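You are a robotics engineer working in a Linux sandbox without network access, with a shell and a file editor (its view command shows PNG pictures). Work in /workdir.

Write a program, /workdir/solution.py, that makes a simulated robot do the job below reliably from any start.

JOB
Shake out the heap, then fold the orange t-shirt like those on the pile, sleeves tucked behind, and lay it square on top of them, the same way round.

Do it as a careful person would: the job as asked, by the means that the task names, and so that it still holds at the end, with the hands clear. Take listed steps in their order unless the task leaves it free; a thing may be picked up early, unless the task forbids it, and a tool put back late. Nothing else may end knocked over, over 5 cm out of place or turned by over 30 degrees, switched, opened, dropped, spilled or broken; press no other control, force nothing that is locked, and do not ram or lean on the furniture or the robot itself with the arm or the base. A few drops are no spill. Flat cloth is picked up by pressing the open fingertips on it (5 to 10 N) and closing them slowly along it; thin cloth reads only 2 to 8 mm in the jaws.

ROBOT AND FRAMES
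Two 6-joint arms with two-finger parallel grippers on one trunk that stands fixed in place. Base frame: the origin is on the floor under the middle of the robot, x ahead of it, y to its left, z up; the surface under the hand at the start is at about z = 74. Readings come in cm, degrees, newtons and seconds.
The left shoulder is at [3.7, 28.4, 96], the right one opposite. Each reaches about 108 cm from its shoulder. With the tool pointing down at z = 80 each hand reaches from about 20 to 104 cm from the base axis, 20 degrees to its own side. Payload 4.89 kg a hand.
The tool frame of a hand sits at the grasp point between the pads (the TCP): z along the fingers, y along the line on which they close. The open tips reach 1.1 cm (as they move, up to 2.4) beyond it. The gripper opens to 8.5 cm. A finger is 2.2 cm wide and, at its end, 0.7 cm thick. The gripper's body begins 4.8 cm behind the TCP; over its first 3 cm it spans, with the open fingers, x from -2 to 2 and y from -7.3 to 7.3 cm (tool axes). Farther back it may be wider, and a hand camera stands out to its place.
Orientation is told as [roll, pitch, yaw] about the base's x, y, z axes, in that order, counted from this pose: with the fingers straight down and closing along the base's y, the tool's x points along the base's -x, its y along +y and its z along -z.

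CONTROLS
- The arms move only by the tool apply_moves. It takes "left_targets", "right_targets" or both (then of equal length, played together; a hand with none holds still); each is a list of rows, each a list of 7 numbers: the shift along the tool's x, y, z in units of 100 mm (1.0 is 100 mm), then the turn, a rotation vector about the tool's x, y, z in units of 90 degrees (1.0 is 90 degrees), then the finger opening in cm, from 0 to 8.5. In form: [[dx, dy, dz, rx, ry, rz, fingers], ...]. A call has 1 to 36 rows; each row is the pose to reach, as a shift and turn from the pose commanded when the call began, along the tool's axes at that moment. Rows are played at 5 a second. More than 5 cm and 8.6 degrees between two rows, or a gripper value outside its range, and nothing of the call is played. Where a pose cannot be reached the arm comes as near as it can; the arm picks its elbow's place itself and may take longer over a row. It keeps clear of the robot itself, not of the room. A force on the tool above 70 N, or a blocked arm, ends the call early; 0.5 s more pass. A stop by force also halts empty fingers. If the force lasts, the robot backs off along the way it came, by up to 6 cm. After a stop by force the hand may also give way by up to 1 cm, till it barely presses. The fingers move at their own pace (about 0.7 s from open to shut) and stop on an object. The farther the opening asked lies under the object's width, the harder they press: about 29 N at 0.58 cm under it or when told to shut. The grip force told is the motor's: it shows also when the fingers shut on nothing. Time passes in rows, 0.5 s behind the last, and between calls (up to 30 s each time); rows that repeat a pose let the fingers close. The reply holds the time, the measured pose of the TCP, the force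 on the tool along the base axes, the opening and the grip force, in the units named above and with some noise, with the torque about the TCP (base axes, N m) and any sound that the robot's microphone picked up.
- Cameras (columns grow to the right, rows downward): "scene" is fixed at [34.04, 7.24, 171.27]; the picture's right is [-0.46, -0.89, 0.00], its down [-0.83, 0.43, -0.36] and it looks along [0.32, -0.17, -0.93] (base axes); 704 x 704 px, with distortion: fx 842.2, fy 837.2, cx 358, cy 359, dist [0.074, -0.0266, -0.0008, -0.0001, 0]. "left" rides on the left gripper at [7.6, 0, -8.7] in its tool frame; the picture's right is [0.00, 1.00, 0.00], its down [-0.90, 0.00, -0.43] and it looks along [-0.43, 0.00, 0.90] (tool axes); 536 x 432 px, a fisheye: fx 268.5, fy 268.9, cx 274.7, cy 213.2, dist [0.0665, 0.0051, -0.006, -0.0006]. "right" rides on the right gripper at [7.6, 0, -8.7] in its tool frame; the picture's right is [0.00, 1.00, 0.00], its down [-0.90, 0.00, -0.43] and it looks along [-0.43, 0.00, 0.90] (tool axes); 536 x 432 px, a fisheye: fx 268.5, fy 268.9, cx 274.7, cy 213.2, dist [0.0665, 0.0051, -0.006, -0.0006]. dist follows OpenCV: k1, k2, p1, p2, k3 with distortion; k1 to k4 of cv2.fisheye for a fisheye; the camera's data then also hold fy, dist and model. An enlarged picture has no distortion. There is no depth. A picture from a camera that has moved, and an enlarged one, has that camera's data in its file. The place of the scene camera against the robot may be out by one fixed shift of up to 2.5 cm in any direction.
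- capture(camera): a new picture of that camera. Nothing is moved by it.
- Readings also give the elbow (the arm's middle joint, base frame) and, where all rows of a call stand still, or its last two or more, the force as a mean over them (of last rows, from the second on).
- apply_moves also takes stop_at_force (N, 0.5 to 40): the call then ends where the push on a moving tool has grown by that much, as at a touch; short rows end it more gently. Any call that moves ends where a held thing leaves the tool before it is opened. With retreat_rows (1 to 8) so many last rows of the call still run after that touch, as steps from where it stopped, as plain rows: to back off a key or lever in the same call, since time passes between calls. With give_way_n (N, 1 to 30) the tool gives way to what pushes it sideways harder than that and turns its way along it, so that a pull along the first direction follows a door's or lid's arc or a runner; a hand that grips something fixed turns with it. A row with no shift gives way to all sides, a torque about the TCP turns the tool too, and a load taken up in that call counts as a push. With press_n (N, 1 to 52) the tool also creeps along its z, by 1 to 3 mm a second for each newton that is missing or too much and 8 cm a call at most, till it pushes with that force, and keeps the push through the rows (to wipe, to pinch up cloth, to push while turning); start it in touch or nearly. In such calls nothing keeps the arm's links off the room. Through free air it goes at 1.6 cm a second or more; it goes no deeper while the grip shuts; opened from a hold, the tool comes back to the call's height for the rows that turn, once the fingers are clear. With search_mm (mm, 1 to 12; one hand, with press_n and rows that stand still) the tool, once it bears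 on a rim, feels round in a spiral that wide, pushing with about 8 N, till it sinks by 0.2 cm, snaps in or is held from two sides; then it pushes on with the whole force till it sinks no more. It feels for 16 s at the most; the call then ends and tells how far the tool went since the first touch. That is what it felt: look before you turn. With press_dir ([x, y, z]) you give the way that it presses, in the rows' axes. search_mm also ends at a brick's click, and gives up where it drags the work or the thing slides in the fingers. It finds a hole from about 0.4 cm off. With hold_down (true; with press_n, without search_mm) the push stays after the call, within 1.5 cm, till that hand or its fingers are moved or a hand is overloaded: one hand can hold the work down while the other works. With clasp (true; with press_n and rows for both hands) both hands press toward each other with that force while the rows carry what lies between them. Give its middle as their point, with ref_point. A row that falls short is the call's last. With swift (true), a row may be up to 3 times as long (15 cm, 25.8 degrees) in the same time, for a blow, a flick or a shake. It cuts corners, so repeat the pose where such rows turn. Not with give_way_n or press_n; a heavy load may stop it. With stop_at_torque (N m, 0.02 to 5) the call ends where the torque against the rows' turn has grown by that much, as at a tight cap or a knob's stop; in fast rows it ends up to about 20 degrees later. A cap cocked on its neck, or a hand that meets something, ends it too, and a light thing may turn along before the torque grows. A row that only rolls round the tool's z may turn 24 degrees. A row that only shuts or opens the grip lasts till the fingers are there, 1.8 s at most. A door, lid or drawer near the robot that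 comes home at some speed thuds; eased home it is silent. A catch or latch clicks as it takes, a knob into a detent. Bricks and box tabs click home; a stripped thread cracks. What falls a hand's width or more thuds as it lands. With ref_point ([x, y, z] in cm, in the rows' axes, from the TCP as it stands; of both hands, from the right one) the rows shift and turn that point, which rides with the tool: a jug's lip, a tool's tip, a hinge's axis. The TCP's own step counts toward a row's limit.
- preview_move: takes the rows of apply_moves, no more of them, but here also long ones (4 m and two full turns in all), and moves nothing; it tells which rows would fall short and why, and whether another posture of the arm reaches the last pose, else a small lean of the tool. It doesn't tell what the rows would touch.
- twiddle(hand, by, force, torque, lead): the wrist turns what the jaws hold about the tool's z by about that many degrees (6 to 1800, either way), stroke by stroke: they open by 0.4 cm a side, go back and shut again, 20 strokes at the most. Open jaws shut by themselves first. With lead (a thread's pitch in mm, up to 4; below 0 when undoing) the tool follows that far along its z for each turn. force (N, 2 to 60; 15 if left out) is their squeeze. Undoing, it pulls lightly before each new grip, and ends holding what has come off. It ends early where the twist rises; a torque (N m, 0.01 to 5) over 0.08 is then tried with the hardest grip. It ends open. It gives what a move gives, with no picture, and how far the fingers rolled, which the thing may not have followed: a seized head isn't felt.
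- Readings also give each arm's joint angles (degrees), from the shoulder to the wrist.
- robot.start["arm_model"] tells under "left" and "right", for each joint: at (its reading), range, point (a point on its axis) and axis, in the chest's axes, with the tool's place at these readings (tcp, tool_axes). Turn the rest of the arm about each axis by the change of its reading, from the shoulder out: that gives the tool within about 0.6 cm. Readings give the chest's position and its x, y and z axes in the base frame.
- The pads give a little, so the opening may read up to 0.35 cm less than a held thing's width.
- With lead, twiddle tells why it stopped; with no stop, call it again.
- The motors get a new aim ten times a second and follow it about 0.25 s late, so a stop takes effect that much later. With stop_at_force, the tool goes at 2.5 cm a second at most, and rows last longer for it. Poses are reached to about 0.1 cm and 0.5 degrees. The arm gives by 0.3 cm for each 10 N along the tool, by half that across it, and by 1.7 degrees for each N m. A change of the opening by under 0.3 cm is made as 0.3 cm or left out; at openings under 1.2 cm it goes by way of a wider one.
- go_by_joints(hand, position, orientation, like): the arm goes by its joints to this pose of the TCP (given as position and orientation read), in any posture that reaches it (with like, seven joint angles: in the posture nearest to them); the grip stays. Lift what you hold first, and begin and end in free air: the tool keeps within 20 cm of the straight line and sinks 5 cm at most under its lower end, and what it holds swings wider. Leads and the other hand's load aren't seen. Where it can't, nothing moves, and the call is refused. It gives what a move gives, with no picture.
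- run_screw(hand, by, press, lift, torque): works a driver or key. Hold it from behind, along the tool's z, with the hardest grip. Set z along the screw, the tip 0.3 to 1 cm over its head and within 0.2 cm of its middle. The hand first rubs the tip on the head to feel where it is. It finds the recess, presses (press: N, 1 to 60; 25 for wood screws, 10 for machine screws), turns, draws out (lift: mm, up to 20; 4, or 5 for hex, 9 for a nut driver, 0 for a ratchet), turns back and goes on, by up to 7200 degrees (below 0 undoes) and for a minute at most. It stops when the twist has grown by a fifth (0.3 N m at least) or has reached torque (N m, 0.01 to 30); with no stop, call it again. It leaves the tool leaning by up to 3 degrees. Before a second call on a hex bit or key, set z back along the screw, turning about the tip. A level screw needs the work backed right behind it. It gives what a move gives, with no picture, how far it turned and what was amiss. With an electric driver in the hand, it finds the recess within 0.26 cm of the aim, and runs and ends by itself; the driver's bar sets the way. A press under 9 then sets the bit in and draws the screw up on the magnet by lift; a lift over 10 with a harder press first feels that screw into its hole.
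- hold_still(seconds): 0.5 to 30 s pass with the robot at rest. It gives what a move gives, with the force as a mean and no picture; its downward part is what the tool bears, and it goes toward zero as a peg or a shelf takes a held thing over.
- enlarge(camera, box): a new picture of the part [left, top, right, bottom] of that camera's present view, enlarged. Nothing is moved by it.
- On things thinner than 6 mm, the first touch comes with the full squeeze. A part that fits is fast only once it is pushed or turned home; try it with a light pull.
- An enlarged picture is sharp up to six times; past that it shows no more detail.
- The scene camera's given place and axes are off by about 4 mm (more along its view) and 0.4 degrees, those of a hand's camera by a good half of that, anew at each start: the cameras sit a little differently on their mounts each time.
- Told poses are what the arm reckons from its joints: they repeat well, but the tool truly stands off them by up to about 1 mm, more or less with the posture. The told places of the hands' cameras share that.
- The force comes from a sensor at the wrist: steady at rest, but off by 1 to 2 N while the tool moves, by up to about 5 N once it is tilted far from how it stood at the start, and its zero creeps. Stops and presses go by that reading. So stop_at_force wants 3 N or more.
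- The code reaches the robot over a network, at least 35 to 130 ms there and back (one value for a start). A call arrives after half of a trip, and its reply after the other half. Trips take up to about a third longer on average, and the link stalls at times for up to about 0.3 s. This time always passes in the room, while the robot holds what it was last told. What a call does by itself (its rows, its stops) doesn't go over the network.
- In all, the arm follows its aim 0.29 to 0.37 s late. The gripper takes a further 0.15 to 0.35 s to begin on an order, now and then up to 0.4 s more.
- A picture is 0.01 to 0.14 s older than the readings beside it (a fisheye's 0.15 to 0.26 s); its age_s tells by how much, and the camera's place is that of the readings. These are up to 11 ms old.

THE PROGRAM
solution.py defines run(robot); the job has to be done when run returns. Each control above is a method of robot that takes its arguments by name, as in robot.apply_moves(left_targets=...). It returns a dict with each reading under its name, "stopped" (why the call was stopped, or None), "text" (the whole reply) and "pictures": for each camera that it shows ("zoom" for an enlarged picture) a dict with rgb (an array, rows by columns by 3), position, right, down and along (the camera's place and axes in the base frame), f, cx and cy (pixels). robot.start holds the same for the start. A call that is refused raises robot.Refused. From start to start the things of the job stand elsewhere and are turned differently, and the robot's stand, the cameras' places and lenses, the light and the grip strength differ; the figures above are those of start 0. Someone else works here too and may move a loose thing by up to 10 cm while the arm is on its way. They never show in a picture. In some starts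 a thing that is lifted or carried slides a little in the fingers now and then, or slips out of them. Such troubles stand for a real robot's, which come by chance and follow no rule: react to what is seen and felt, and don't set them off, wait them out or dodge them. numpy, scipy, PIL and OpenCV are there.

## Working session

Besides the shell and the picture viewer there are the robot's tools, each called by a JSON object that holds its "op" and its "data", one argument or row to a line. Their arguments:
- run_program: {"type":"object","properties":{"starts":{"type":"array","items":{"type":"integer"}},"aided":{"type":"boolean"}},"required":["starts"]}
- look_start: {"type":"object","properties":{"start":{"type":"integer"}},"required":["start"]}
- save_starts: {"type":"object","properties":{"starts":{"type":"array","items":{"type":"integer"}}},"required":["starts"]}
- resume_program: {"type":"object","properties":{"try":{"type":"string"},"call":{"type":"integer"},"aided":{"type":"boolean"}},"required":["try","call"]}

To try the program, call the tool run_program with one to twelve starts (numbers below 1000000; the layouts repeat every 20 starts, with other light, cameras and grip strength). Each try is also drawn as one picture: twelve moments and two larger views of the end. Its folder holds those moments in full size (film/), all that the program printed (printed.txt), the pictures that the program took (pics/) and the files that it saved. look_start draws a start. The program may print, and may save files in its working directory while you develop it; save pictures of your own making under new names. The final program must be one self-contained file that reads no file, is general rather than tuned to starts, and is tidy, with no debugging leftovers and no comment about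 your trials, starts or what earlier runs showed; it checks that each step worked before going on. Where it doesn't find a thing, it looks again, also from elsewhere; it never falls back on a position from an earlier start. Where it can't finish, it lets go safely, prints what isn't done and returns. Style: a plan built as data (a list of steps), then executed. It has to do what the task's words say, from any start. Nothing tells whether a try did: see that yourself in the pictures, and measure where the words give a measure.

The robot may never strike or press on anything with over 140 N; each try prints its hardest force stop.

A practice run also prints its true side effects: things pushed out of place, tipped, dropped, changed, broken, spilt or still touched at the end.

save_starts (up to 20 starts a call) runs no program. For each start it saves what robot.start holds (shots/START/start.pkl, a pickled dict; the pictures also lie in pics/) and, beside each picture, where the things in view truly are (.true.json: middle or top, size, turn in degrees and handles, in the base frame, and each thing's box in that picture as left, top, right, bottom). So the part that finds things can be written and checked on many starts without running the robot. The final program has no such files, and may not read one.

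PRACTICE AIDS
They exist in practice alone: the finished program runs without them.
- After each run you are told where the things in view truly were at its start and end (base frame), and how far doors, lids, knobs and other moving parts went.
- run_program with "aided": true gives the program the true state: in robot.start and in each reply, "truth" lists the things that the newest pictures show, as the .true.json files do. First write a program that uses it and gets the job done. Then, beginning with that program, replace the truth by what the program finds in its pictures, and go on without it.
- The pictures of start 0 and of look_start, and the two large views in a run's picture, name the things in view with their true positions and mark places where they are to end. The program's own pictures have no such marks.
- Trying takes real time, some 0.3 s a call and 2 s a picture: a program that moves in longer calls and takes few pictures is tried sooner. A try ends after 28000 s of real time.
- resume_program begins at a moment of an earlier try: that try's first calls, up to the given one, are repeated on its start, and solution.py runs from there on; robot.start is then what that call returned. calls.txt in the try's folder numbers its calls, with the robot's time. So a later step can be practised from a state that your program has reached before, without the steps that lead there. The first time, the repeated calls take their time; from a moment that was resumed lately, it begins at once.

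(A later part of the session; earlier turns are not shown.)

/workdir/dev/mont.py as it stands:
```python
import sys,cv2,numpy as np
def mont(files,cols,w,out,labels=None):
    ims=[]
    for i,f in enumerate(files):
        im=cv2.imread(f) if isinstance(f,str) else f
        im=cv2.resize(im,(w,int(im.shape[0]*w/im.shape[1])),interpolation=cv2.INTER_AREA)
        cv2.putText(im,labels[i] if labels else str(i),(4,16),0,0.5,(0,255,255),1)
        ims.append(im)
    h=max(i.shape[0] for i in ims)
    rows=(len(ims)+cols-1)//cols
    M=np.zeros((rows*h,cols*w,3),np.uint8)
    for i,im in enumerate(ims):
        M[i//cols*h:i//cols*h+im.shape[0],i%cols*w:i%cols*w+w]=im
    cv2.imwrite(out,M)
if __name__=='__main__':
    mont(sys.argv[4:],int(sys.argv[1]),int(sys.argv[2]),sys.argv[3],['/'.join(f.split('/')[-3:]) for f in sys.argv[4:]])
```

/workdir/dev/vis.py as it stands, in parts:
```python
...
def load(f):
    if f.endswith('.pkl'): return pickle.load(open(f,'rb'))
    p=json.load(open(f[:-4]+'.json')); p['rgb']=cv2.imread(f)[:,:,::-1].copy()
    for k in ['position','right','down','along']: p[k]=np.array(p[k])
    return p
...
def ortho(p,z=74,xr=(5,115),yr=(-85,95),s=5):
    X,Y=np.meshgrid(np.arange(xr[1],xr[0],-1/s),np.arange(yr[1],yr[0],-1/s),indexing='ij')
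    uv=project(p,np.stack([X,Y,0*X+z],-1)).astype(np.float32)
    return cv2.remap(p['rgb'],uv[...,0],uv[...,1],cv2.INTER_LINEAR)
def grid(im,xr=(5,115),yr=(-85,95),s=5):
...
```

{"op": "run_program", "data": {
  "starts": [0,2,5,8],
  "aided": true
}}

```text
start 0: the program ran to its end; ended at 102 s after 51 calls; force stops 0; side effects: none; picture: runs/004_start0/film.png
truly, at the start (base frame, cm): orange t-shirt middle [58.2, -6.7, 78.4], its own corners (two of the hem, then the upper outer ends) [[48.8, -7.5, 74.4], [59.2, -4.9, 74.2], [50.2, -19.3, 75.2], [51.3, -0.8, 74.1]], the middle of its top edge [69.1, -9.9, 74.5], 12% lying open; folded orange t-shirt middle [50.4, -45.7, 76.9], turned -88.0 degrees; folded orange t-shirt middle [52.0, -45.1, 74.9], turned -90.0 degrees; white shirt tub middle [88.6, -44.2, 78.2], turned -90.0 degrees
truly, at the end (base frame, cm): orange t-shirt middle [48.3, 16.6, 74.8], its own corners (two of the hem, then the upper outer ends) [[38.7, -25.4, 74.2], [52.9, 6.0, 74.2], [39.7, 53.5, 75.1], [77.9, 5.5, 74.4]], the middle of its top edge [61.7, 38.8, 74.2], 56% lying open
': 'orange t-shirt', 'centre': [79.2, 16.3, 111.6], 'corners': [[75.4, 53.2, 123.4], [75.3, -25.5, 122.6], [80.6, -25.1, 122.7], [81.2, 52.9, 124.2]], 'top_z': 125.4, 'own_corners': [[77.5, -25.5, 122.4], [78.2, 6.1, 100.2], [78.5, 52.3, 123.5], [82.3, 5.7, 81.7]], 'lies_open': 0.15, 'neck': [81.1, 39.1, 99.0]}]
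snap s20 scene real 2.1 [{'name': 'orange t-shirt', 'centre': [79.2, 16.3, 111.7], 'corners': [[75.4, 53.2, 123.4], [75.3, -25.5, 122.6], [80.6, -25.1, 122.7], [81.1, 52.9, 124.2]], 'top_z': 125.4, 'own_corners': [[77.5, -25.5, 122.4], [77.6, 6.1, 100.1], [78.5, 52.3, 123.6], [82.4, 5.6, 81.8]], 'lies_open': 0.16, 'neck': [81.3, 39.1, 99.1]}]
  call rows 13 clock 95.0 (+3.7) real 25.3 [('left', [40.3, 52.65, 78.86], 0.38, [0.5, -5.7, -0.2]), ('right', [40.37, -25.66, 78.88], 0.77, [0.5, 6.5, 0.6])] None []
  call rows 1 clock 97.1 (+2.1) real 13.3 [('left', [40.32, 52.63, 78.85], 4.99, [0.1, -0.3, -0.1]), ('right', [40.39, -25.68, 78.87], 4.96, [-0.3, 0.5, 1.3])] None []
  call rows 17 clock 101.3 (+4.2) real 3.4 [('left', [45.71, 17.39, 142.49], 8.51, [-0.3, -1.8, 0.1]), ('right', [39.71, -34.49, 135.06], 8.51, [-0.1, 1.0, -0.3])] None []
snap s21 left real 1.0 [{'name': 'orange t-shirt', 'centre': [48.3, 16.6, 74.8], 'corners': [[35.3, 52.5, 74.6], [36.9, -24.1, 75.2], [77.9, 2.7, 75.0], [57.1, 45.2, 74.2]], 'top_z': 77.0, 'own_corners': [[38.7, -25.4, 74.2], [52.9, 6.0, 74.2], [39.7, 53.5, 75.1], [77.9, 5.5, 74.4]], 'lies_open': 0.56, 'neck': [61.7, 38.8, 74.2]}]
snap s22 left real 0.9 [{'name': 'orange t-shirt', 'centre': [48.3, 16.6, 74.8], 'corners': [[35.3, 52.5, 74.6], [36.9, -24.1, 75.2], [77.9, 2.7, 75.0], [57.1, 45.2, 74.2]], 'top_z': 77.0, 'own_corners': [[38.7, -25.4, 74.2], [52.9, 6.0, 74.2], [39.7, 53.5, 75.1], [77.9, 5.5, 74.4]], 'lies_open': 0.56, 'neck': [61.7, 38.8, 74.2]}]
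snap s23 right real 1.1 [{'name': 'orange t-shirt', 'centre': [48.3, 16.6, 74.8], 'corners': [[35.3, 52.5, 74.6], [36.9, -24.1, 75.2], [77.9, 2.7, 75.0], [57.1, 45.2, 74.2]], 'top_z': 77.0, 'own_corners': [[38.7, -25.4, 74.2], [52.9, 6.0, 74.2], [39.7, 53.5, 75.1], [77.9, 5.5, 74.4]], 'lies_open': 0.56, 'neck': [61.7, 38.8, 74.2]}]
snap s24 scene real 1.1 [{'name': 'orange t-shirt', 'centre': [48.3, 16.6, 74.8], 'corners': [[35.3, 52.5, 74.6], [36.9, -24.1, 75.2], [77.9, 2.7, 75.0], [57.1, 45.2, 74.2]], 'top_z': 77.0, 'own_corners': [[38.7, -25.4, 74.2], [52.9, 6.0, 74.2], [39.7, 53.5, 75.1], [77.9, 5.5, 74.4]], 'lies_open': 0.56, 'neck': [61.7, 38.8, 74.2]}]

start 2: the program ran to its end; ended at 106 s after 51 calls; force stops 0; side effects: none; picture: runs/004_start2/film.png
truly, at the start (base frame, cm): orange t-shirt middle [53.2, -14.2, 79.4], its own corners (two of the hem, then the upper outer ends) [[45.0, -10.2, 74.2], [47.5, -12.0, 74.2], [44.4, -19.0, 76.6], [45.5, -18.3, 74.1]], the middle of its top edge [56.2, -15.1, 82.7], 10% lying open; folded orange t-shirt middle [40.8, -44.2, 76.9], turned -95.0 degrees; white shirt tub middle [80.3, -47.9, 78.2], turned -88.0 degrees; folded orange t-shirt middle [42.5, -44.5, 74.9], turned -98.0 degrees
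truly, at the end (base frame, cm): orange t-shirt middle [40.7, 1.7, 75.0], its own corners (two of the hem, then the upper outer ends) [[34.6, 43.7, 74.2], [59.9, 13.7, 74.7], [45.0, -29.6, 76.7], [55.3, 11.3, 74.1]], the middle of its top edge [43.7, -22.7, 74.2], 43% lying open
, 'centre': [73.0, 1.7, 113.1], 'corners': [[71.1, 44.4, 121.7], [70.2, -32.7, 121.8], [76.7, -34.0, 122.5], [75.3, 44.8, 123.2]], 'top_z': 125.6, 'own_corners': [[73.6, 44.7, 122.6], [75.3, 14.4, 92.1], [76.2, -34.2, 113.4], [69.4, 11.4, 89.7]], 'lies_open': 0.16, 'neck': [69.9, -22.3, 107.1]}]
snap s20 scene real 2.1 [{'name': 'orange t-shirt', 'centre': [73.1, 1.7, 113.1], 'corners': [[71.1, 44.5, 121.7], [70.3, -32.7, 121.8], [76.7, -34.0, 122.4], [75.3, 44.8, 123.1]], 'top_z': 125.6, 'own_corners': [[73.6, 44.7, 122.6], [75.4, 14.4, 92.1], [76.0, -34.2, 113.4], [69.8, 11.4, 89.6]], 'lies_open': 0.16, 'neck': [69.9, -22.3, 107.0]}]
  call rows 13 clock 97.9 (+3.7) real 27.3 [('left', [34.99, 44.92, 79.2], 0.31, [1.7, -4.9, -1.2]), ('right', [35.49, -33.09, 80.46], 0.37, [-0.1, 6.4, 34.9])] None []
  call rows 1 clock 101.5 (+3.6) real 32.7 [('left', [35.14, 44.71, 79.21], 5.0, [0.1, -0.5, 0.2]), ('right', [35.54, -33.02, 80.6], 4.96, [-0.2, 0.6, 0.1])] None []
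  call rows 17 clock 105.7 (+4.2) real 10.2 [('left', [45.85, 9.69, 142.12], 8.53, [-0.3, -0.1, -0.4]), ('right', [40.08, -33.68, 133.46], 8.53, [0.9, 1.0, 2.4])] None []
snap s21 left real 1.3 [{'name': 'orange t-shirt', 'centre': [40.7, 1.7, 75.0], 'corners': [[33.3, 43.6, 74.2], [31.2, -30.1, 77.4], [47.5, -30.9, 75.7], [37.1, 43.2, 74.2]], 'top_z': 79.8, 'own_corners': [[34.6, 43.7, 74.2], [59.9, 13.7, 74.7], [45.0, -29.6, 76.7], [55.3, 11.3, 74.1]], 'lies_open': 0.43, 'neck': [43.7, -22.7, 74.2]}]
snap s22 left real 0.8 [{'name': 'orange t-shirt', 'centre': [40.7, 1.7, 75.0], 'corners': [[33.3, 43.6, 74.2], [31.2, -30.1, 77.4], [47.5, -30.9, 75.7], [37.1, 43.2, 74.2]], 'top_z': 79.8, 'own_corners': [[34.6, 43.7, 74.2], [59.9, 13.7, 74.7], [45.0, -29.6, 76.7], [55.3, 11.3, 74.1]], 'lies_open': 0.43, 'neck': [43.7, -22.7, 74.2]}]
snap s23 right real 1.0 [{'name': 'orange t-shirt', 'centre': [40.7, 1.7, 75.0], 'corners': [[33.3, 43.6, 74.2], [31.2, -30.1, 77.4], [47.5, -30.9, 75.7], [37.1, 43.2, 74.2]], 'top_z': 79.8, 'own_corners': [[34.6, 43.7, 74.2], [59.9, 13.7, 74.7], [45.0, -29.6, 76.7], [55.3, 11.3, 74.1]], 'lies_open': 0.43, 'neck': [43.7, -22.7, 74.2]}]
snap s24 scene real 1.1 [{'name': 'orange t-shirt', 'centre': [40.7, 1.7, 75.0], 'corners': [[33.3, 43.6, 74.2], [31.2, -30.1, 77.4], [47.5, -30.9, 75.7], [37.1, 43.2, 74.2]], 'top_z': 79.8, 'own_corners': [[34.6, 43.7, 74.2], [59.9, 13.7, 74.7], [45.0, -29.6, 76.7], [55.3, 11.3, 74.1]], 'lies_open': 0.43, 'neck': [43.7, -22.7, 74.2]}]

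start 5: the program ran to its end; ended at 96 s after 51 calls; force stops 0; side effects: none; picture: runs/004_start5/film.png
truly, at the start (base frame, cm): orange t-shirt middle [59.8, -13.8, 79.4], its own corners (two of the hem, then the upper outer ends) [[68.0, -17.8, 74.2], [65.5, -16.0, 74.2], [68.6, -9.0, 76.6], [67.5, -9.7, 74.1]], the middle of its top edge [56.8, -12.8, 82.7], 10% lying open; folded orange t-shirt middle [47.6, -44.6, 76.9], turned -75.0 degrees; folded orange t-shirt middle [48.8, -43.5, 74.9], turned -78.0 degrees; white shirt tub middle [87.6, -46.5, 78.2], turned -85.0 degrees
truly, at the end (base frame, cm): orange t-shirt middle [48.1, 5.6, 75.1], its own corners (two of the hem, then the upper outer ends) [[41.7, -36.0, 77.9], [62.4, -8.3, 75.2], [47.8, 37.6, 74.5], [66.8, -0.8, 74.1]], the middle of its top edge [55.1, 31.8, 74.2], 42% lying open
e t-shirt', 'centre': [81.3, 8.2, 114.5], 'corners': [[77.0, 45.0, 121.1], [77.0, -33.2, 122.6], [83.7, -31.9, 123.8], [83.6, 44.8, 123.3]], 'top_z': 125.8, 'own_corners': [[79.7, -32.3, 121.9], [84.8, -7.3, 104.3], [85.1, 41.6, 117.8], [78.4, 0.5, 87.2]], 'lies_open': 0.16, 'neck': [79.0, 33.2, 102.6]}]
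snap s20 scene real 1.9 [{'name': 'orange t-shirt', 'centre': [81.2, 8.3, 114.5], 'corners': [[77.0, 45.0, 121.2], [77.0, -33.2, 122.6], [83.7, -31.9, 123.8], [83.6, 44.8, 123.3]], 'top_z': 125.8, 'own_corners': [[79.6, -32.3, 121.9], [85.1, -7.3, 104.3], [84.7, 41.6, 117.6], [78.0, 1.1, 87.2]], 'lies_open': 0.15, 'neck': [78.9, 33.3, 102.6]}]
  call rows 13 clock 89.2 (+3.5) real 23.1 [('left', [41.8, 45.4, 78.8], 0.43, [0.4, -22.5, 0.3]), ('right', [42.39, -32.7, 80.65], 0.53, [6.4, 32.6, 37.7])] None []
  call rows 1 clock 91.5 (+2.3) real 23.7 [('left', [41.81, 45.39, 78.76], 4.96, [0.1, -0.3, 0.1]), ('right', [41.82, -33.56, 79.01], 5.04, [-0.3, 1.1, 0.7])] None []
  call rows 17 clock 95.6 (+4.1) real 11.7 [('left', [46.2, 10.2, 142.3], 8.52, [-0.9, 0.3, -0.1]), ('right', [40.18, -34.99, 134.97], 8.52, [-0.4, 0.3, -0.1])] None []
snap s21 left real 1.2 [{'name': 'orange t-shirt', 'centre': [48.1, 5.6, 75.1], 'corners': [[36.8, 38.4, 75.8], [39.4, -36.3, 76.5], [41.7, -37.0, 77.2], [57.9, 30.3, 74.8]], 'top_z': 78.6, 'own_corners': [[41.7, -36.0, 77.9], [62.4, -8.3, 75.2], [47.8, 37.6, 74.5], [66.8, -0.8, 74.1]], 'lies_open': 0.42, 'neck': [55.1, 31.8, 74.2]}]
snap s22 left real 0.9 [{'name': 'orange t-shirt', 'centre': [48.1, 5.6, 75.1], 'corners': [[36.8, 38.4, 75.8], [39.4, -36.3, 76.5], [41.7, -37.0, 77.2], [57.9, 30.3, 74.8]], 'top_z': 78.6, 'own_corners': [[41.7, -36.0, 77.9], [62.4, -8.3, 75.2], [47.8, 37.6, 74.5], [66.8, -0.8, 74.1]], 'lies_open': 0.42, 'neck': [55.1, 31.8, 74.2]}]
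snap s23 right real 1.0 [{'name': 'orange t-shirt', 'centre': [48.1, 5.6, 75.1], 'corners': [[36.8, 38.4, 75.8], [39.4, -36.3, 76.5], [41.7, -37.0, 77.2], [57.9, 30.3, 74.8]], 'top_z': 78.6, 'own_corners': [[41.7, -36.0, 77.9], [62.4, -8.3, 75.2], [47.8, 37.6, 74.5], [66.8, -0.8, 74.1]], 'lies_open': 0.42, 'neck': [55.1, 31.8, 74.2]}]
snap s24 scene real 1.1 [{'name': 'orange t-shirt', 'centre': [48.1, 5.6, 75.1], 'corners': [[36.8, 38.4, 75.8], [39.4, -36.3, 76.5], [41.7, -37.0, 77.2], [57.9, 30.3, 74.8]], 'top_z': 78.6, 'own_corners': [[41.7, -36.0, 77.9], [62.4, -8.3, 75.2], [47.8, 37.6, 74.5], [66.8, -0.8, 74.1]], 'lies_open': 0.42, 'neck': [55.1, 31.8, 74.2]}]

start 8: the program ran to its end; ended at 96 s after 51 calls; force stops 1, the hardest at 70 N; side effects: none; picture: runs/004_start8/film.png
truly, at the start (base frame, cm): orange t-shirt middle [54.8, -16.3, 78.4], its own corners (two of the hem, then the upper outer ends) [[64.2, -15.4, 74.4], [53.8, -18.1, 74.2], [62.9, -3.7, 75.2], [61.7, -22.2, 74.1]], the middle of its top edge [43.9, -13.1, 74.5], 12% lying open; white shirt tub middle [81.4, -49.0, 78.2], turned -100.0 degrees; folded orange t-shirt middle [42.0, -43.7, 76.9], turned -95.0 degrees; folded orange t-shirt middle [43.6, -44.0, 74.9], turned -97.0 degrees
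truly, at the end (base frame, cm): orange t-shirt middle [46.4, 4.8, 74.8], its own corners (two of the hem, then the upper outer ends) [[38.8, -36.2, 78.4], [61.2, -1.3, 74.5], [40.2, 40.7, 75.1], [71.9, -6.7, 74.1]], the middle of its top edge [57.0, 27.0, 74.2], 51% lying open
1, 'own_corners': [[75.5, -35.3, 122.5], [76.9, -1.0, 94.2], [77.4, 43.7, 124.5], [74.0, -7.0, 81.0]], 'lies_open': 0.14, 'neck': [73.1, 27.4, 94.7]}]
snap s20 scene real 2.0 [{'name': 'orange t-shirt', 'centre': [75.1, 6.6, 109.9], 'corners': [[72.2, 43.2, 122.4], [73.2, -35.2, 123.4], [76.4, -35.1, 122.8], [79.3, 43.0, 124.5]], 'top_z': 126.1, 'own_corners': [[75.5, -35.3, 122.6], [76.8, -0.9, 94.2], [77.4, 43.7, 124.6], [74.7, -6.9, 81.0]], 'lies_open': 0.13, 'neck': [73.5, 27.5, 94.8]}]
  call rows 13 clock 89.5 (+3.8) real 29.3 [('left', [37.8, 42.9, 80.19], 0.45, [1.0, -4.2, -1.0]), ('right', [38.48, -35.27, 80.71], 0.69, [-2.5, 4.6, 5.5])] stopped in row 13 (right hand): the force on the tool passed its limit at 70 N (the readings are from after the stop); the commanded pose is now the measured one []
  call rows 1 clock 92.0 (+2.5) real 17.0 [('left', [37.69, 42.95, 80.18], 5.01, [-0.2, 0.0, -0.6]), ('right', [38.49, -35.34, 80.77], 5.04, [0.0, 0.0, -0.5])] None []
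  call rows 16 clock 96.1 (+4.1) real 8.0 [('left', [46.07, 8.71, 143.02], 8.49, [-0.1, 0.2, -0.7]), ('right', [40.23, -34.82, 134.66], 8.52, [0.9, -0.5, -0.4])] None []
snap s21 left real 1.5 [{'name': 'orange t-shirt', 'centre': [46.4, 4.8, 74.8], 'corners': [[32.5, 39.1, 75.1], [38.2, -35.8, 79.4], [72.5, -9.4, 75.0], [52.3, 33.7, 74.2]], 'top_z': 79.8, 'own_corners': [[38.8, -36.2, 78.4], [61.2, -1.3, 74.5], [40.2, 40.7, 75.1], [71.9, -6.7, 74.1]], 'lies_open': 0.51, 'neck': [57.0, 27.0, 74.2]}]
snap s22 left real 1.0 [{'name': 'orange t-shirt', 'centre': [46.4, 4.8, 74.8], 'corners': [[32.5, 39.1, 75.1], [38.2, -35.8, 79.4], [72.5, -9.4, 75.0], [52.3, 33.7, 74.2]], 'top_z': 79.8, 'own_corners': [[38.8, -36.2, 78.4], [61.2, -1.3, 74.5], [40.2, 40.7, 75.1], [71.9, -6.7, 74.1]], 'lies_open': 0.51, 'neck': [57.0, 27.0, 74.2]}]
snap s23 right real 1.1 [{'name': 'orange t-shirt', 'centre': [46.4, 4.8, 74.8], 'corners': [[32.5, 39.1, 75.1], [38.2, -35.8, 79.4], [72.5, -9.4, 75.0], [52.3, 33.7, 74.2]], 'top_z': 79.8, 'own_corners': [[38.8, -36.2, 78.4], [61.2, -1.3, 74.5], [40.2, 40.7, 75.1], [71.9, -6.7, 74.1]], 'lies_open': 0.51, 'neck': [57.0, 27.0, 74.2]}]
snap s24 scene real 1.1 [{'name': 'orange t-shirt', 'centre': [46.4, 4.8, 74.8], 'corners': [[32.5, 39.1, 75.1], [38.2, -35.8, 79.4], [72.5, -9.4, 75.0], [52.3, 33.7, 74.2]], 'top_z': 79.8, 'own_corners': [[38.8, -36.2, 78.4], [61.2, -1.3, 74.5], [40.2, 40.7, 75.1], [71.9, -6.7, 74.1]], 'lies_open': 0.51, 'neck': [57.0, 27.0, 74.2]}]
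```

```bash
cd /workdir; for s in 0 2 5 8; do grep -o "real [0-9.]*" runs/004_start$s/printed.txt | awk '{s+=$2} END {print s}'; ls -l --time-style=full-iso runs/004_start$s/printed.txt; done; python3 dev/mont.py 6 330 dev/m.png $(ls runs/004_start0/pics/*.png | grep -v 000_); sed -e "s/\[{'name.*top_z/top/" runs/004_start0/printed.txt | cut -c1-230
```

```text
835
-rw-r--r-- 1 agent agent 12036 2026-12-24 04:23:21.637758037 +0000 runs/004_start0/printed.txt
827.7
-rw-r--r-- 1 agent agent 12096 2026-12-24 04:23:14.321845266 +0000 runs/004_start2/printed.txt
819.3
-rw-r--r-- 1 agent agent 12092 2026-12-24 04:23:05.748905281 +0000 runs/004_start5/printed.txt
773.9
-rw-r--r-- 1 agent agent 12234 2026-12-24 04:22:21.810966548 +0000 runs/004_start8/printed.txt
  call rows 7 clock 2.2 (+2.2) real 2.4 [('left', [60.18, -3.83, 114.95], 8.51, [0.8, 2.1, -0.3]), ('right', [42.0, -32.0, 128.02], 8.51, [-0.5, 1.3, -0.8])] None []
snap s01 left real 1.2 top': 88.4, 'own_corners': [[48.8, -7.5, 74.4], [59.2, -4.9, 74.2], [50.2, -19.3, 75.2], [51.3, -0.8, 74.1]], 'lies_open': 0.12, 'neck': [69.1, -9.9, 74.5]}]
  call rows 11 clock 5.2 (+3.0) real 9.9 [('left', [51.95, -19.1, 76.59], 6.05, [-0.1, -0.2, 5.1])] None []
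  call rows 9 clock 8.8 (+3.6) real 56.0 [('left', [52.02, -19.05, 76.91], 0.35, [-0.5, 1.1, 6.8])] None []
snap s02 left real 2.5 top': 88.1, 'own_corners': [[48.7, -7.5, 74.4], [59.3, -5.3, 74.2], [51.1, -18.7, 75.5], [51.3, -0.8, 74.1]], 'lies_open': 0.12, 'neck': [69.1, -10.3, 74.4]}]
  call rows 23 clock 14.2 (+5.4) real 89.2 [('left', [50.56, 2.78, 173.66], 0.35, [1.3, -5.5, -0.2])] None []
  call rows 8 clock 16.7 (+2.5) real 26.2 [('left', [50.59, 2.83, 173.57], 0.35, [0.8, -5.2, -0.5])] None []
snap s03 right real 2.9 top': 175.9, 'own_corners': [[50.6, 3.3, 99.8], [57.4, -4.8, 121.8], [51.5, 1.8, 172.7], [59.6, -3.8, 110.0]], 'lies_open': 0.06, 'neck': [46.4, -1.9, 143.0]}]
low 101.0
  call rows 16 clock 20.6 (+3.9) real 48.4 [('left', [51.94, 38.5, 116.99], 0.35, [-1.6, -4.8, 0.4]), ('right', [47.98, -7.4, 115.0], 8.51, [-0.7, 0.9, 0.1])] None []
snap s04 right real 3.5 top': 117.3, 'own_corners': [[49.0, 2.9, 74.2], [61.5, 16.4, 76.1], [52.0, 38.4, 115.3], [60.3, 6.9, 74.7]], 'lies_open': 0.18, 'neck': [49.1, 31.8, 83.3]}]
snap s05 right real 2.4 top': 117.3, 'own_corners': [[49.0, 2.9, 74.2], [61.5, 16.4, 76.1], [52.0, 38.4, 115.2], [60.3, 6.9, 74.7]], 'lies_open': 0.18, 'neck': [49.0, 31.3, 83.4]}]
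snap s06 scene real 3.3 top': 117.3, 'own_corners': [[49.0, 2.9, 74.2], [61.5, 16.4, 76.1], [52.0, 38.4, 115.3], [60.3, 6.9, 74.7]], 'lies_open': 0.18, 'neck': [48.8, 31.2, 83.4]}]
tail [47.75  2.4 ] [-0.72858591 -0.68495443] -46.76797646009723
  call rows 10 clock 23.5 (+2.9) real 42.8 [('right', [49.35, 3.94, 76.68], 4.99, [-0.7, 0.3, 5.4])] None []
  call rows 9 clock 32.4 (+8.9) real 89.4 [('right', [49.41, 3.95, 77.03], 0.83, [-0.6, 1.9, 7.1])] None []
snap s07 right real 2.4 top': 117.3, 'own_corners': [[49.8, 3.1, 74.1], [60.9, 15.6, 76.1], [52.0, 38.3, 115.3], [59.9, 6.3, 74.7]], 'lies_open': 0.18, 'neck': [48.7, 31.3, 83.4]}]
  call rows 15 clock 36.1 (+3.7) real 33.2 [('left', [52.09, 27.66, 114.95], 0.32, [0.2, -0.1, -0.2]), ('right', [50.24, -5.48, 134.73], 0.77, [0.2, 1.0, -2.5])] None []
  call rows 1 clock 37.8 (+1.7) real 11.3 [('left', [52.09, 27.66, 114.95], 8.51, [0.3, 0.0, 0.5])] None []
  call rows 9 clock 40.5 (+2.7) real 15.9 [('left', [41.93, 48.61, 125.93], 8.51, [0.2, -1.4, 1.1]), ('right', [49.99, 10.81, 173.96], 0.77, [-0.4, 0.4, -2.8])] None []
  call rows 8 clock 44.0 (+3.5) real 18.1 [('right', [49.88, 10.75, 173.98], 0.77, [0.1, 0.1, -3.1])] None []
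snap s08 left real 2.2 top': 176.2, 'own_corners': [[52.7, 12.9, 174.6], [46.1, 5.0, 139.6], [52.8, 19.5, 101.7], [60.8, 15.7, 121.9]], 'lies_open': 0.06, 'neck': [50.0, 7.8, 108.4]}]
low 94.0
  call rows 15 clock 47.7 (+3.7) real 20.5 [('left', [48.08, 20.61, 115.04], 8.51, [-0.1, 0.4, 0.0]), ('right', [51.95, -25.4, 123.96], 0.7, [-0.1, 1.4, -0.3])] None []
snap s09 left real 1.7 top': 124.0, 'own_corners': [[54.8, -24.9, 121.7], [55.5, -30.8, 87.0], [49.4, 9.7, 76.1], [60.2, -17.4, 74.1]], 'lies_open': 0.15, 'neck': [49.2, -6.0, 74.6]}]
snap s10 left real 1.7 top': 124.0, 'own_corners': [[54.8, -24.9, 121.7], [56.5, -29.4, 86.8], [49.4, 9.7, 76.1], [60.2, -17.4, 74.1]], 'lies_open': 0.15, 'neck': [49.2, -6.0, 74.6]}]
snap s11 scene real 1.8 top': 124.0, 'own_corners': [[54.8, -24.8, 121.7], [56.9, -28.6, 86.8], [49.4, 9.7, 76.2], [60.2, -17.4, 74.1]], 'lies_open': 0.15, 'neck': [49.2, -6.0, 74.6]}]
tail [48.75  9.15] [-0.0663399   0.99779708] 3.8037898777193675
  call rows 10 clock 50.6 (+2.9) real 17.1 [('left', [48.96, 7.13, 76.6], 5.06, [0.0, -0.4, 1.4])] None []
  call rows 9 clock 59.0 (+8.4) real 52.6 [('left', [48.96, 7.08, 76.79], 0.83, [0.3, -1.0, 6.9])] None []
snap s12 left real 2.5 top': 124.1, 'own_corners': [[54.8, -24.8, 121.7], [54.6, -30.5, 86.7], [49.2, 7.3, 75.1], [60.2, -17.4, 74.1]], 'lies_open': 0.15, 'neck': [49.3, -5.1, 74.2]}]
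  call rows 13 clock 62.5 (+3.5) real 27.4 [('left', [50.13, 18.56, 134.68], 0.38, [-1.1, -5.2, -0.6]), ('right', [52.06, -14.42, 114.96], 0.7, [-0.4, 0.7, 0.5])] None []
  call rows 1 clock 64.2 (+1.7) real 13.0 [('right', [52.07, -14.43, 114.95], 8.51, [-0.1, 0.7, 1.1])] None []
  call rows 9 clock 66.9 (+2.7) real 14.3 [('left', [49.96, 2.62, 174.07], 0.38, [0.9, -5.7, -0.3]), ('right', [42.08, -35.33, 126.08], 8.51, [-0.1, 1.5, -1.4])] None []
  call rows 8 clock 69.4 (+2.5) real 11.9 [('left', [50.05, 2.65, 174.0], 0.38, [1.0, -5.4, -0.5])] None []
snap s13 right real 2.4 top': 177.4, 'own_corners': [[49.9, -3.8, 98.9], [55.7, 8.9, 122.8], [51.2, 1.5, 174.5], [56.7, -1.7, 113.8]], 'lies_open': 0.06, 'neck': [50.5, -5.8, 150.1]}]
low 93.5
  call rows 15 clock 73.2 (+3.8) real 21.4 [('left', [51.91, 38.63, 124.59], 0.38, [-1.5, -5.8, 0.3]), ('right', [47.95, -7.39, 114.92], 8.51, [-0.3, 0.8, 0.5])] None []
snap s14 right real 1.8 top': 125.7, 'own_corners': [[50.0, 2.8, 74.2], [46.1, 34.1, 74.1], [53.3, 38.2, 123.6], [57.5, 25.4, 74.1]], 'lies_open': 0.15, 'neck': [56.6, 30.9, 97.0]}]
snap s15 right real 1.7 top': 125.7, 'own_corners': [[50.0, 2.8, 74.2], [46.1, 34.1, 74.1], [53.3, 38.2, 123.6], [57.5, 25.4, 74.1]], 'lies_open': 0.14, 'neck': [57.0, 30.6, 97.2]}]
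snap s16 scene real 2.1 top': 125.7, 'own_corners': [[50.0, 2.8, 74.2], [46.1, 34.1, 74.1], [53.3, 38.2, 123.6], [57.5, 25.4, 74.1]], 'lies_open': 0.14, 'neck': [57.2, 30.3, 97.3]}]
tail [50.    3.65] [ 0.19364098 -0.98107246] 11.165344428631258
  call rows 10 clock 76.1 (+2.9) real 15.7 [('right', [49.49, 5.75, 76.65], 5.06, [0.0, 1.1, 1.8])] None []
  call rows 9 clock 85.1 (+9.0) real 59.8 [('right', [49.53, 5.78, 76.82], 0.77, [-0.6, -0.3, 8.0])] None []
snap s17 right real 2.3 top': 125.7, 'own_corners': [[48.5, 5.3, 74.4], [45.4, 33.0, 74.2], [53.3, 38.2, 123.6], [57.5, 25.4, 74.1]], 'lies_open': 0.14, 'neck': [56.0, 31.1, 97.0]}]
  call rows 16 clock 89.1 (+4.0) real 29.8 [('left', [77.19, 52.27, 124.88], 0.38, [-1.6, -9.6, 0.2]), ('right', [77.07, -25.29, 125.13], 0.77, [-0.1, 5.2, 0.8])] None []
  call rows 8 clock 91.3 (+2.2) real 17.6 [('left', [77.21, 52.24, 124.92], 0.38, [-1.7, -8.6, 0.0]), ('right', [77.05, -25.27, 125.11], 0.77, [-0.2, 5.5, 0.3])] None []
snap s18 left real 2.5 top': 125.5, 'own_corners': [[77.4, -25.5, 122.4], [78.6, 6.2, 100.3], [78.5, 52.3, 123.6], [82.0, 5.6, 81.8]], 'lies_open': 0.15, 'neck': [80.9, 39.1, 99.1]}]
snap s19 right real 2.0 top': 125.4, 'own_corners': [[77.5, -25.5, 122.4], [78.2, 6.1, 100.2], [78.5, 52.3, 123.5], [82.3, 5.7, 81.7]], 'lies_open': 0.15, 'neck': [81.1, 39.1, 99.0]}]
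snap s20 scene real 2.1 top': 125.4, 'own_corners': [[77.5, -25.5, 122.4], [77.6, 6.1, 100.1], [78.5, 52.3, 123.6], [82.4, 5.6, 81.8]], 'lies_open': 0.16, 'neck': [81.3, 39.1, 99.1]}]
  call rows 13 clock 95.0 (+3.7) real 25.3 [('left', [40.3, 52.65, 78.86], 0.38, [0.5, -5.7, -0.2]), ('right', [40.37, -25.66, 78.88], 0.77, [0.5, 6.5, 0.6])] None []
  call rows 1 clock 97.1 (+2.1) real 13.3 [('left', [40.32, 52.63, 78.85], 4.99, [0.1, -0.3, -0.1]), ('right', [40.39, -25.68, 78.87], 4.96, [-0.3, 0.5, 1.3])] None []
  call rows 17 clock 101.3 (+4.2) real 3.4 [('left', [45.71, 17.39, 142.49], 8.51, [-0.3, -1.8, 0.1]), ('right', [39.71, -34.49, 135.06], 8.51, [-0.1, 1.0, -0.3])] None []
snap s21 left real 1.0 top': 77.0, 'own_corners': [[38.7, -25.4, 74.2], [52.9, 6.0, 74.2], [39.7, 53.5, 75.1], [77.9, 5.5, 74.4]], 'lies_open': 0.56, 'neck': [61.7, 38.8, 74.2]}]
snap s22 left real 0.9 top': 77.0, 'own_corners': [[38.7, -25.4, 74.2], [52.9, 6.0, 74.2], [39.7, 53.5, 75.1], [77.9, 5.5, 74.4]], 'lies_open': 0.56, 'neck': [61.7, 38.8, 74.2]}]
snap s23 right real 1.1 top': 77.0, 'own_corners': [[38.7, -25.4, 74.2], [52.9, 6.0, 74.2], [39.7, 53.5, 75.1], [77.9, 5.5, 74.4]], 'lies_open': 0.56, 'neck': [61.7, 38.8, 74.2]}]
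snap s24 scene real 1.1 top': 77.0, 'own_corners': [[38.7, -25.4, 74.2], [52.9, 6.0, 74.2], [39.7, 53.5, 75.1], [77.9, 5.5, 74.4]], 'lies_open': 0.56, 'neck': [61.7, 38.8, 74.2]}]
```

View /workdir/dev/m.png

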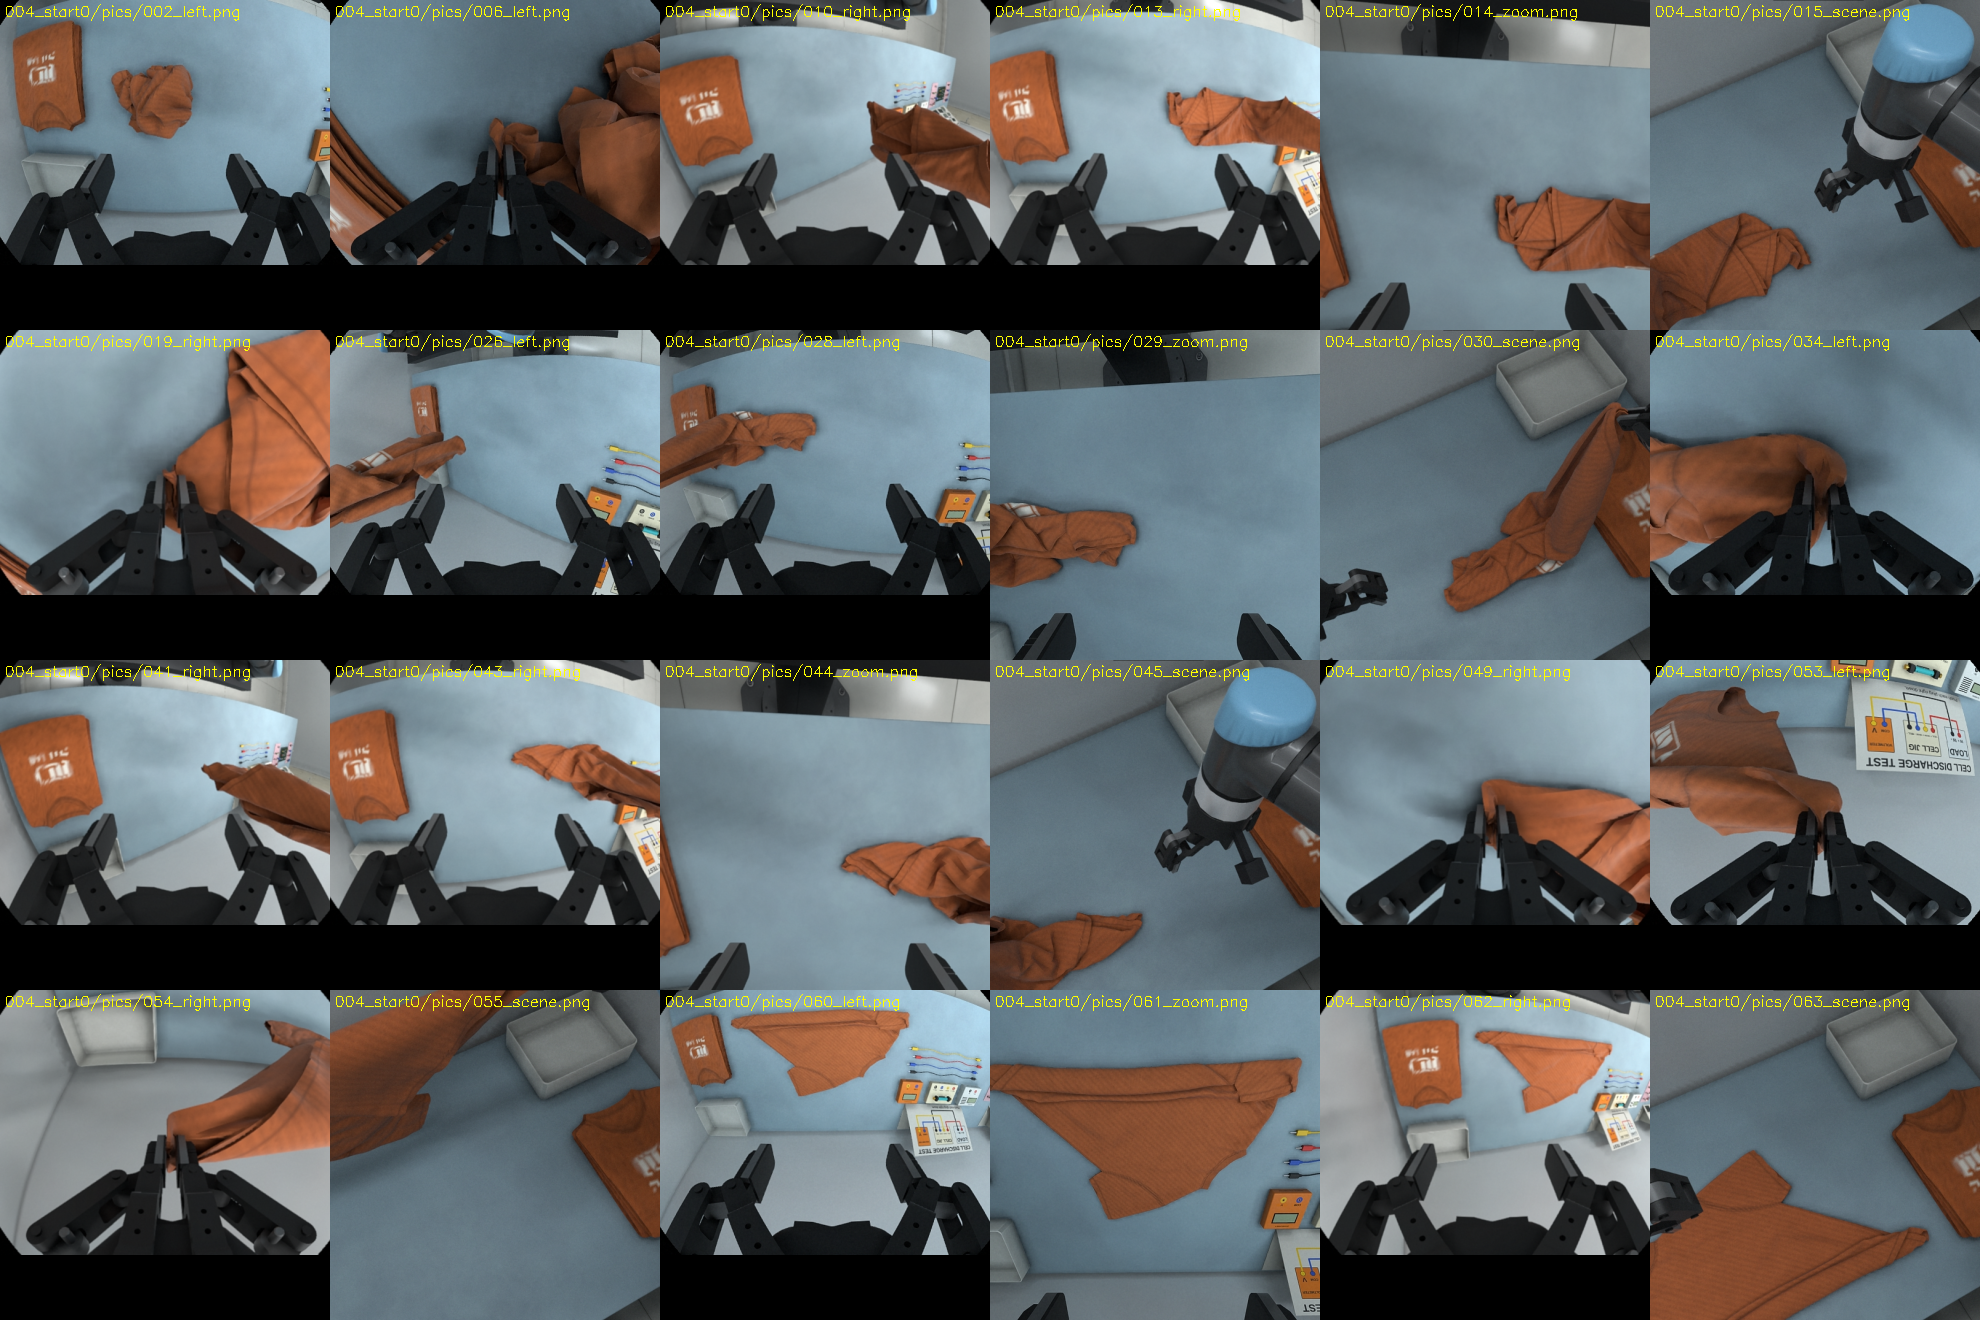

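```bash
cd /workdir/dev; python3 -c "
from vis import *; from mont import mont
ims=[]
kw=dict(xr=(20,90),yr=(-45,60),s=9)
for s in [0,2,5,8]:
    ims.append(grid(ortho(load(f'../runs/004_start{s}/s22.pkl'),**kw),**kw))
mont(ims,2,945,'m.png')
ims=[]
for s in [2,5,8]:
    for k in [3,5,8,10,13,15]:
        ims.append(load(f'../runs/004_start{s}/s{k:02d}.pkl')['rgb'][:,:,::-1])
mont(ims,6,320,'m2.png')
"; for s in 2 5 8; do sed -e "s/\[{'name.*top_z/top/" ../runs/004_start$s/printed.txt | grep -E "s03|s08|s13|s18" | cut -c1-230; done
```

```text
snap s03 right real 3.1 top': 175.1, 'own_corners': [[55.5, 0.0, 165.5], [60.1, -9.3, 130.4], [45.5, -1.3, 105.9], [59.9, 0.9, 136.1]], 'lies_open': 0.07, 'neck': [48.9, -8.5, 119.6]}]
snap s08 left real 2.7 top': 177.3, 'own_corners': [[46.4, 11.7, 100.9], [62.2, 14.2, 117.2], [49.9, 4.7, 165.6], [52.9, 8.0, 122.0]], 'lies_open': 0.07, 'neck': [46.2, 5.9, 158.7]}]
snap s13 right real 2.6 top': 176.3, 'own_corners': [[52.2, -3.0, 174.0], [58.9, -2.0, 131.6], [54.5, -1.7, 98.1], [48.9, 0.4, 122.4]], 'lies_open': 0.08, 'neck': [46.6, -3.4, 107.1]}]
snap s18 left real 2.7 top': 125.6, 'own_corners': [[73.6, 44.8, 122.6], [75.4, 14.3, 92.1], [76.1, -34.3, 113.4], [69.0, 11.4, 89.7]], 'lies_open': 0.17, 'neck': [69.7, -22.3, 107.0]}]
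snap s03 right real 4.0 top': 178.5, 'own_corners': [[55.6, -6.9, 100.7], [56.0, 0.8, 123.7], [51.3, -1.6, 177.8], [45.0, -4.9, 120.4]], 'lies_open': 0.06, 'neck': [47.7, -6.5, 157.6]}]
snap s08 left real 2.1 top': 176.2, 'own_corners': [[51.9, 9.1, 175.6], [55.7, 10.2, 132.8], [53.6, 14.1, 100.2], [57.3, 11.2, 122.2]], 'lies_open': 0.08, 'neck': [50.1, 2.9, 107.5]}]
snap s13 right real 1.7 top': 178.1, 'own_corners': [[46.1, -1.7, 102.2], [54.2, -12.6, 123.2], [55.9, -4.8, 174.5], [53.1, -9.8, 117.5]], 'lies_open': 0.07, 'neck': [59.4, -1.7, 152.2]}]
snap s18 left real 2.3 top': 125.8, 'own_corners': [[79.6, -32.3, 121.9], [85.6, -7.3, 104.7], [85.2, 41.5, 117.9], [78.7, 0.6, 87.4]], 'lies_open': 0.15, 'neck': [79.6, 33.4, 102.6]}]
snap s03 right real 4.2 top': 177.0, 'own_corners': [[50.9, -13.6, 102.6], [55.7, -1.5, 124.6], [51.3, -3.0, 176.0], [55.3, 2.4, 107.6]], 'lies_open': 0.07, 'neck': [54.2, -11.8, 141.3]}]
snap s08 left real 2.5 top': 176.2, 'own_corners': [[52.9, 6.4, 172.7], [54.2, 2.5, 134.8], [60.0, 14.6, 102.6], [53.4, 4.5, 123.5]], 'lies_open': 0.06, 'neck': [52.2, 3.5, 110.4]}]
snap s13 right real 2.5 top': 179.0, 'own_corners': [[54.4, -12.5, 99.8], [53.9, 1.2, 123.6], [52.2, -2.8, 176.9], [45.9, -3.7, 109.6]], 'lies_open': 0.06, 'neck': [55.6, -0.5, 141.7]}]
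snap s18 left real 2.5 top': 126.1, 'own_corners': [[75.5, -35.3, 122.5], [76.5, -1.0, 94.3], [77.4, 43.6, 124.6], [73.1, -6.9, 81.0]], 'lies_open': 0.15, 'neck': [73.0, 27.5, 94.7]}]
```

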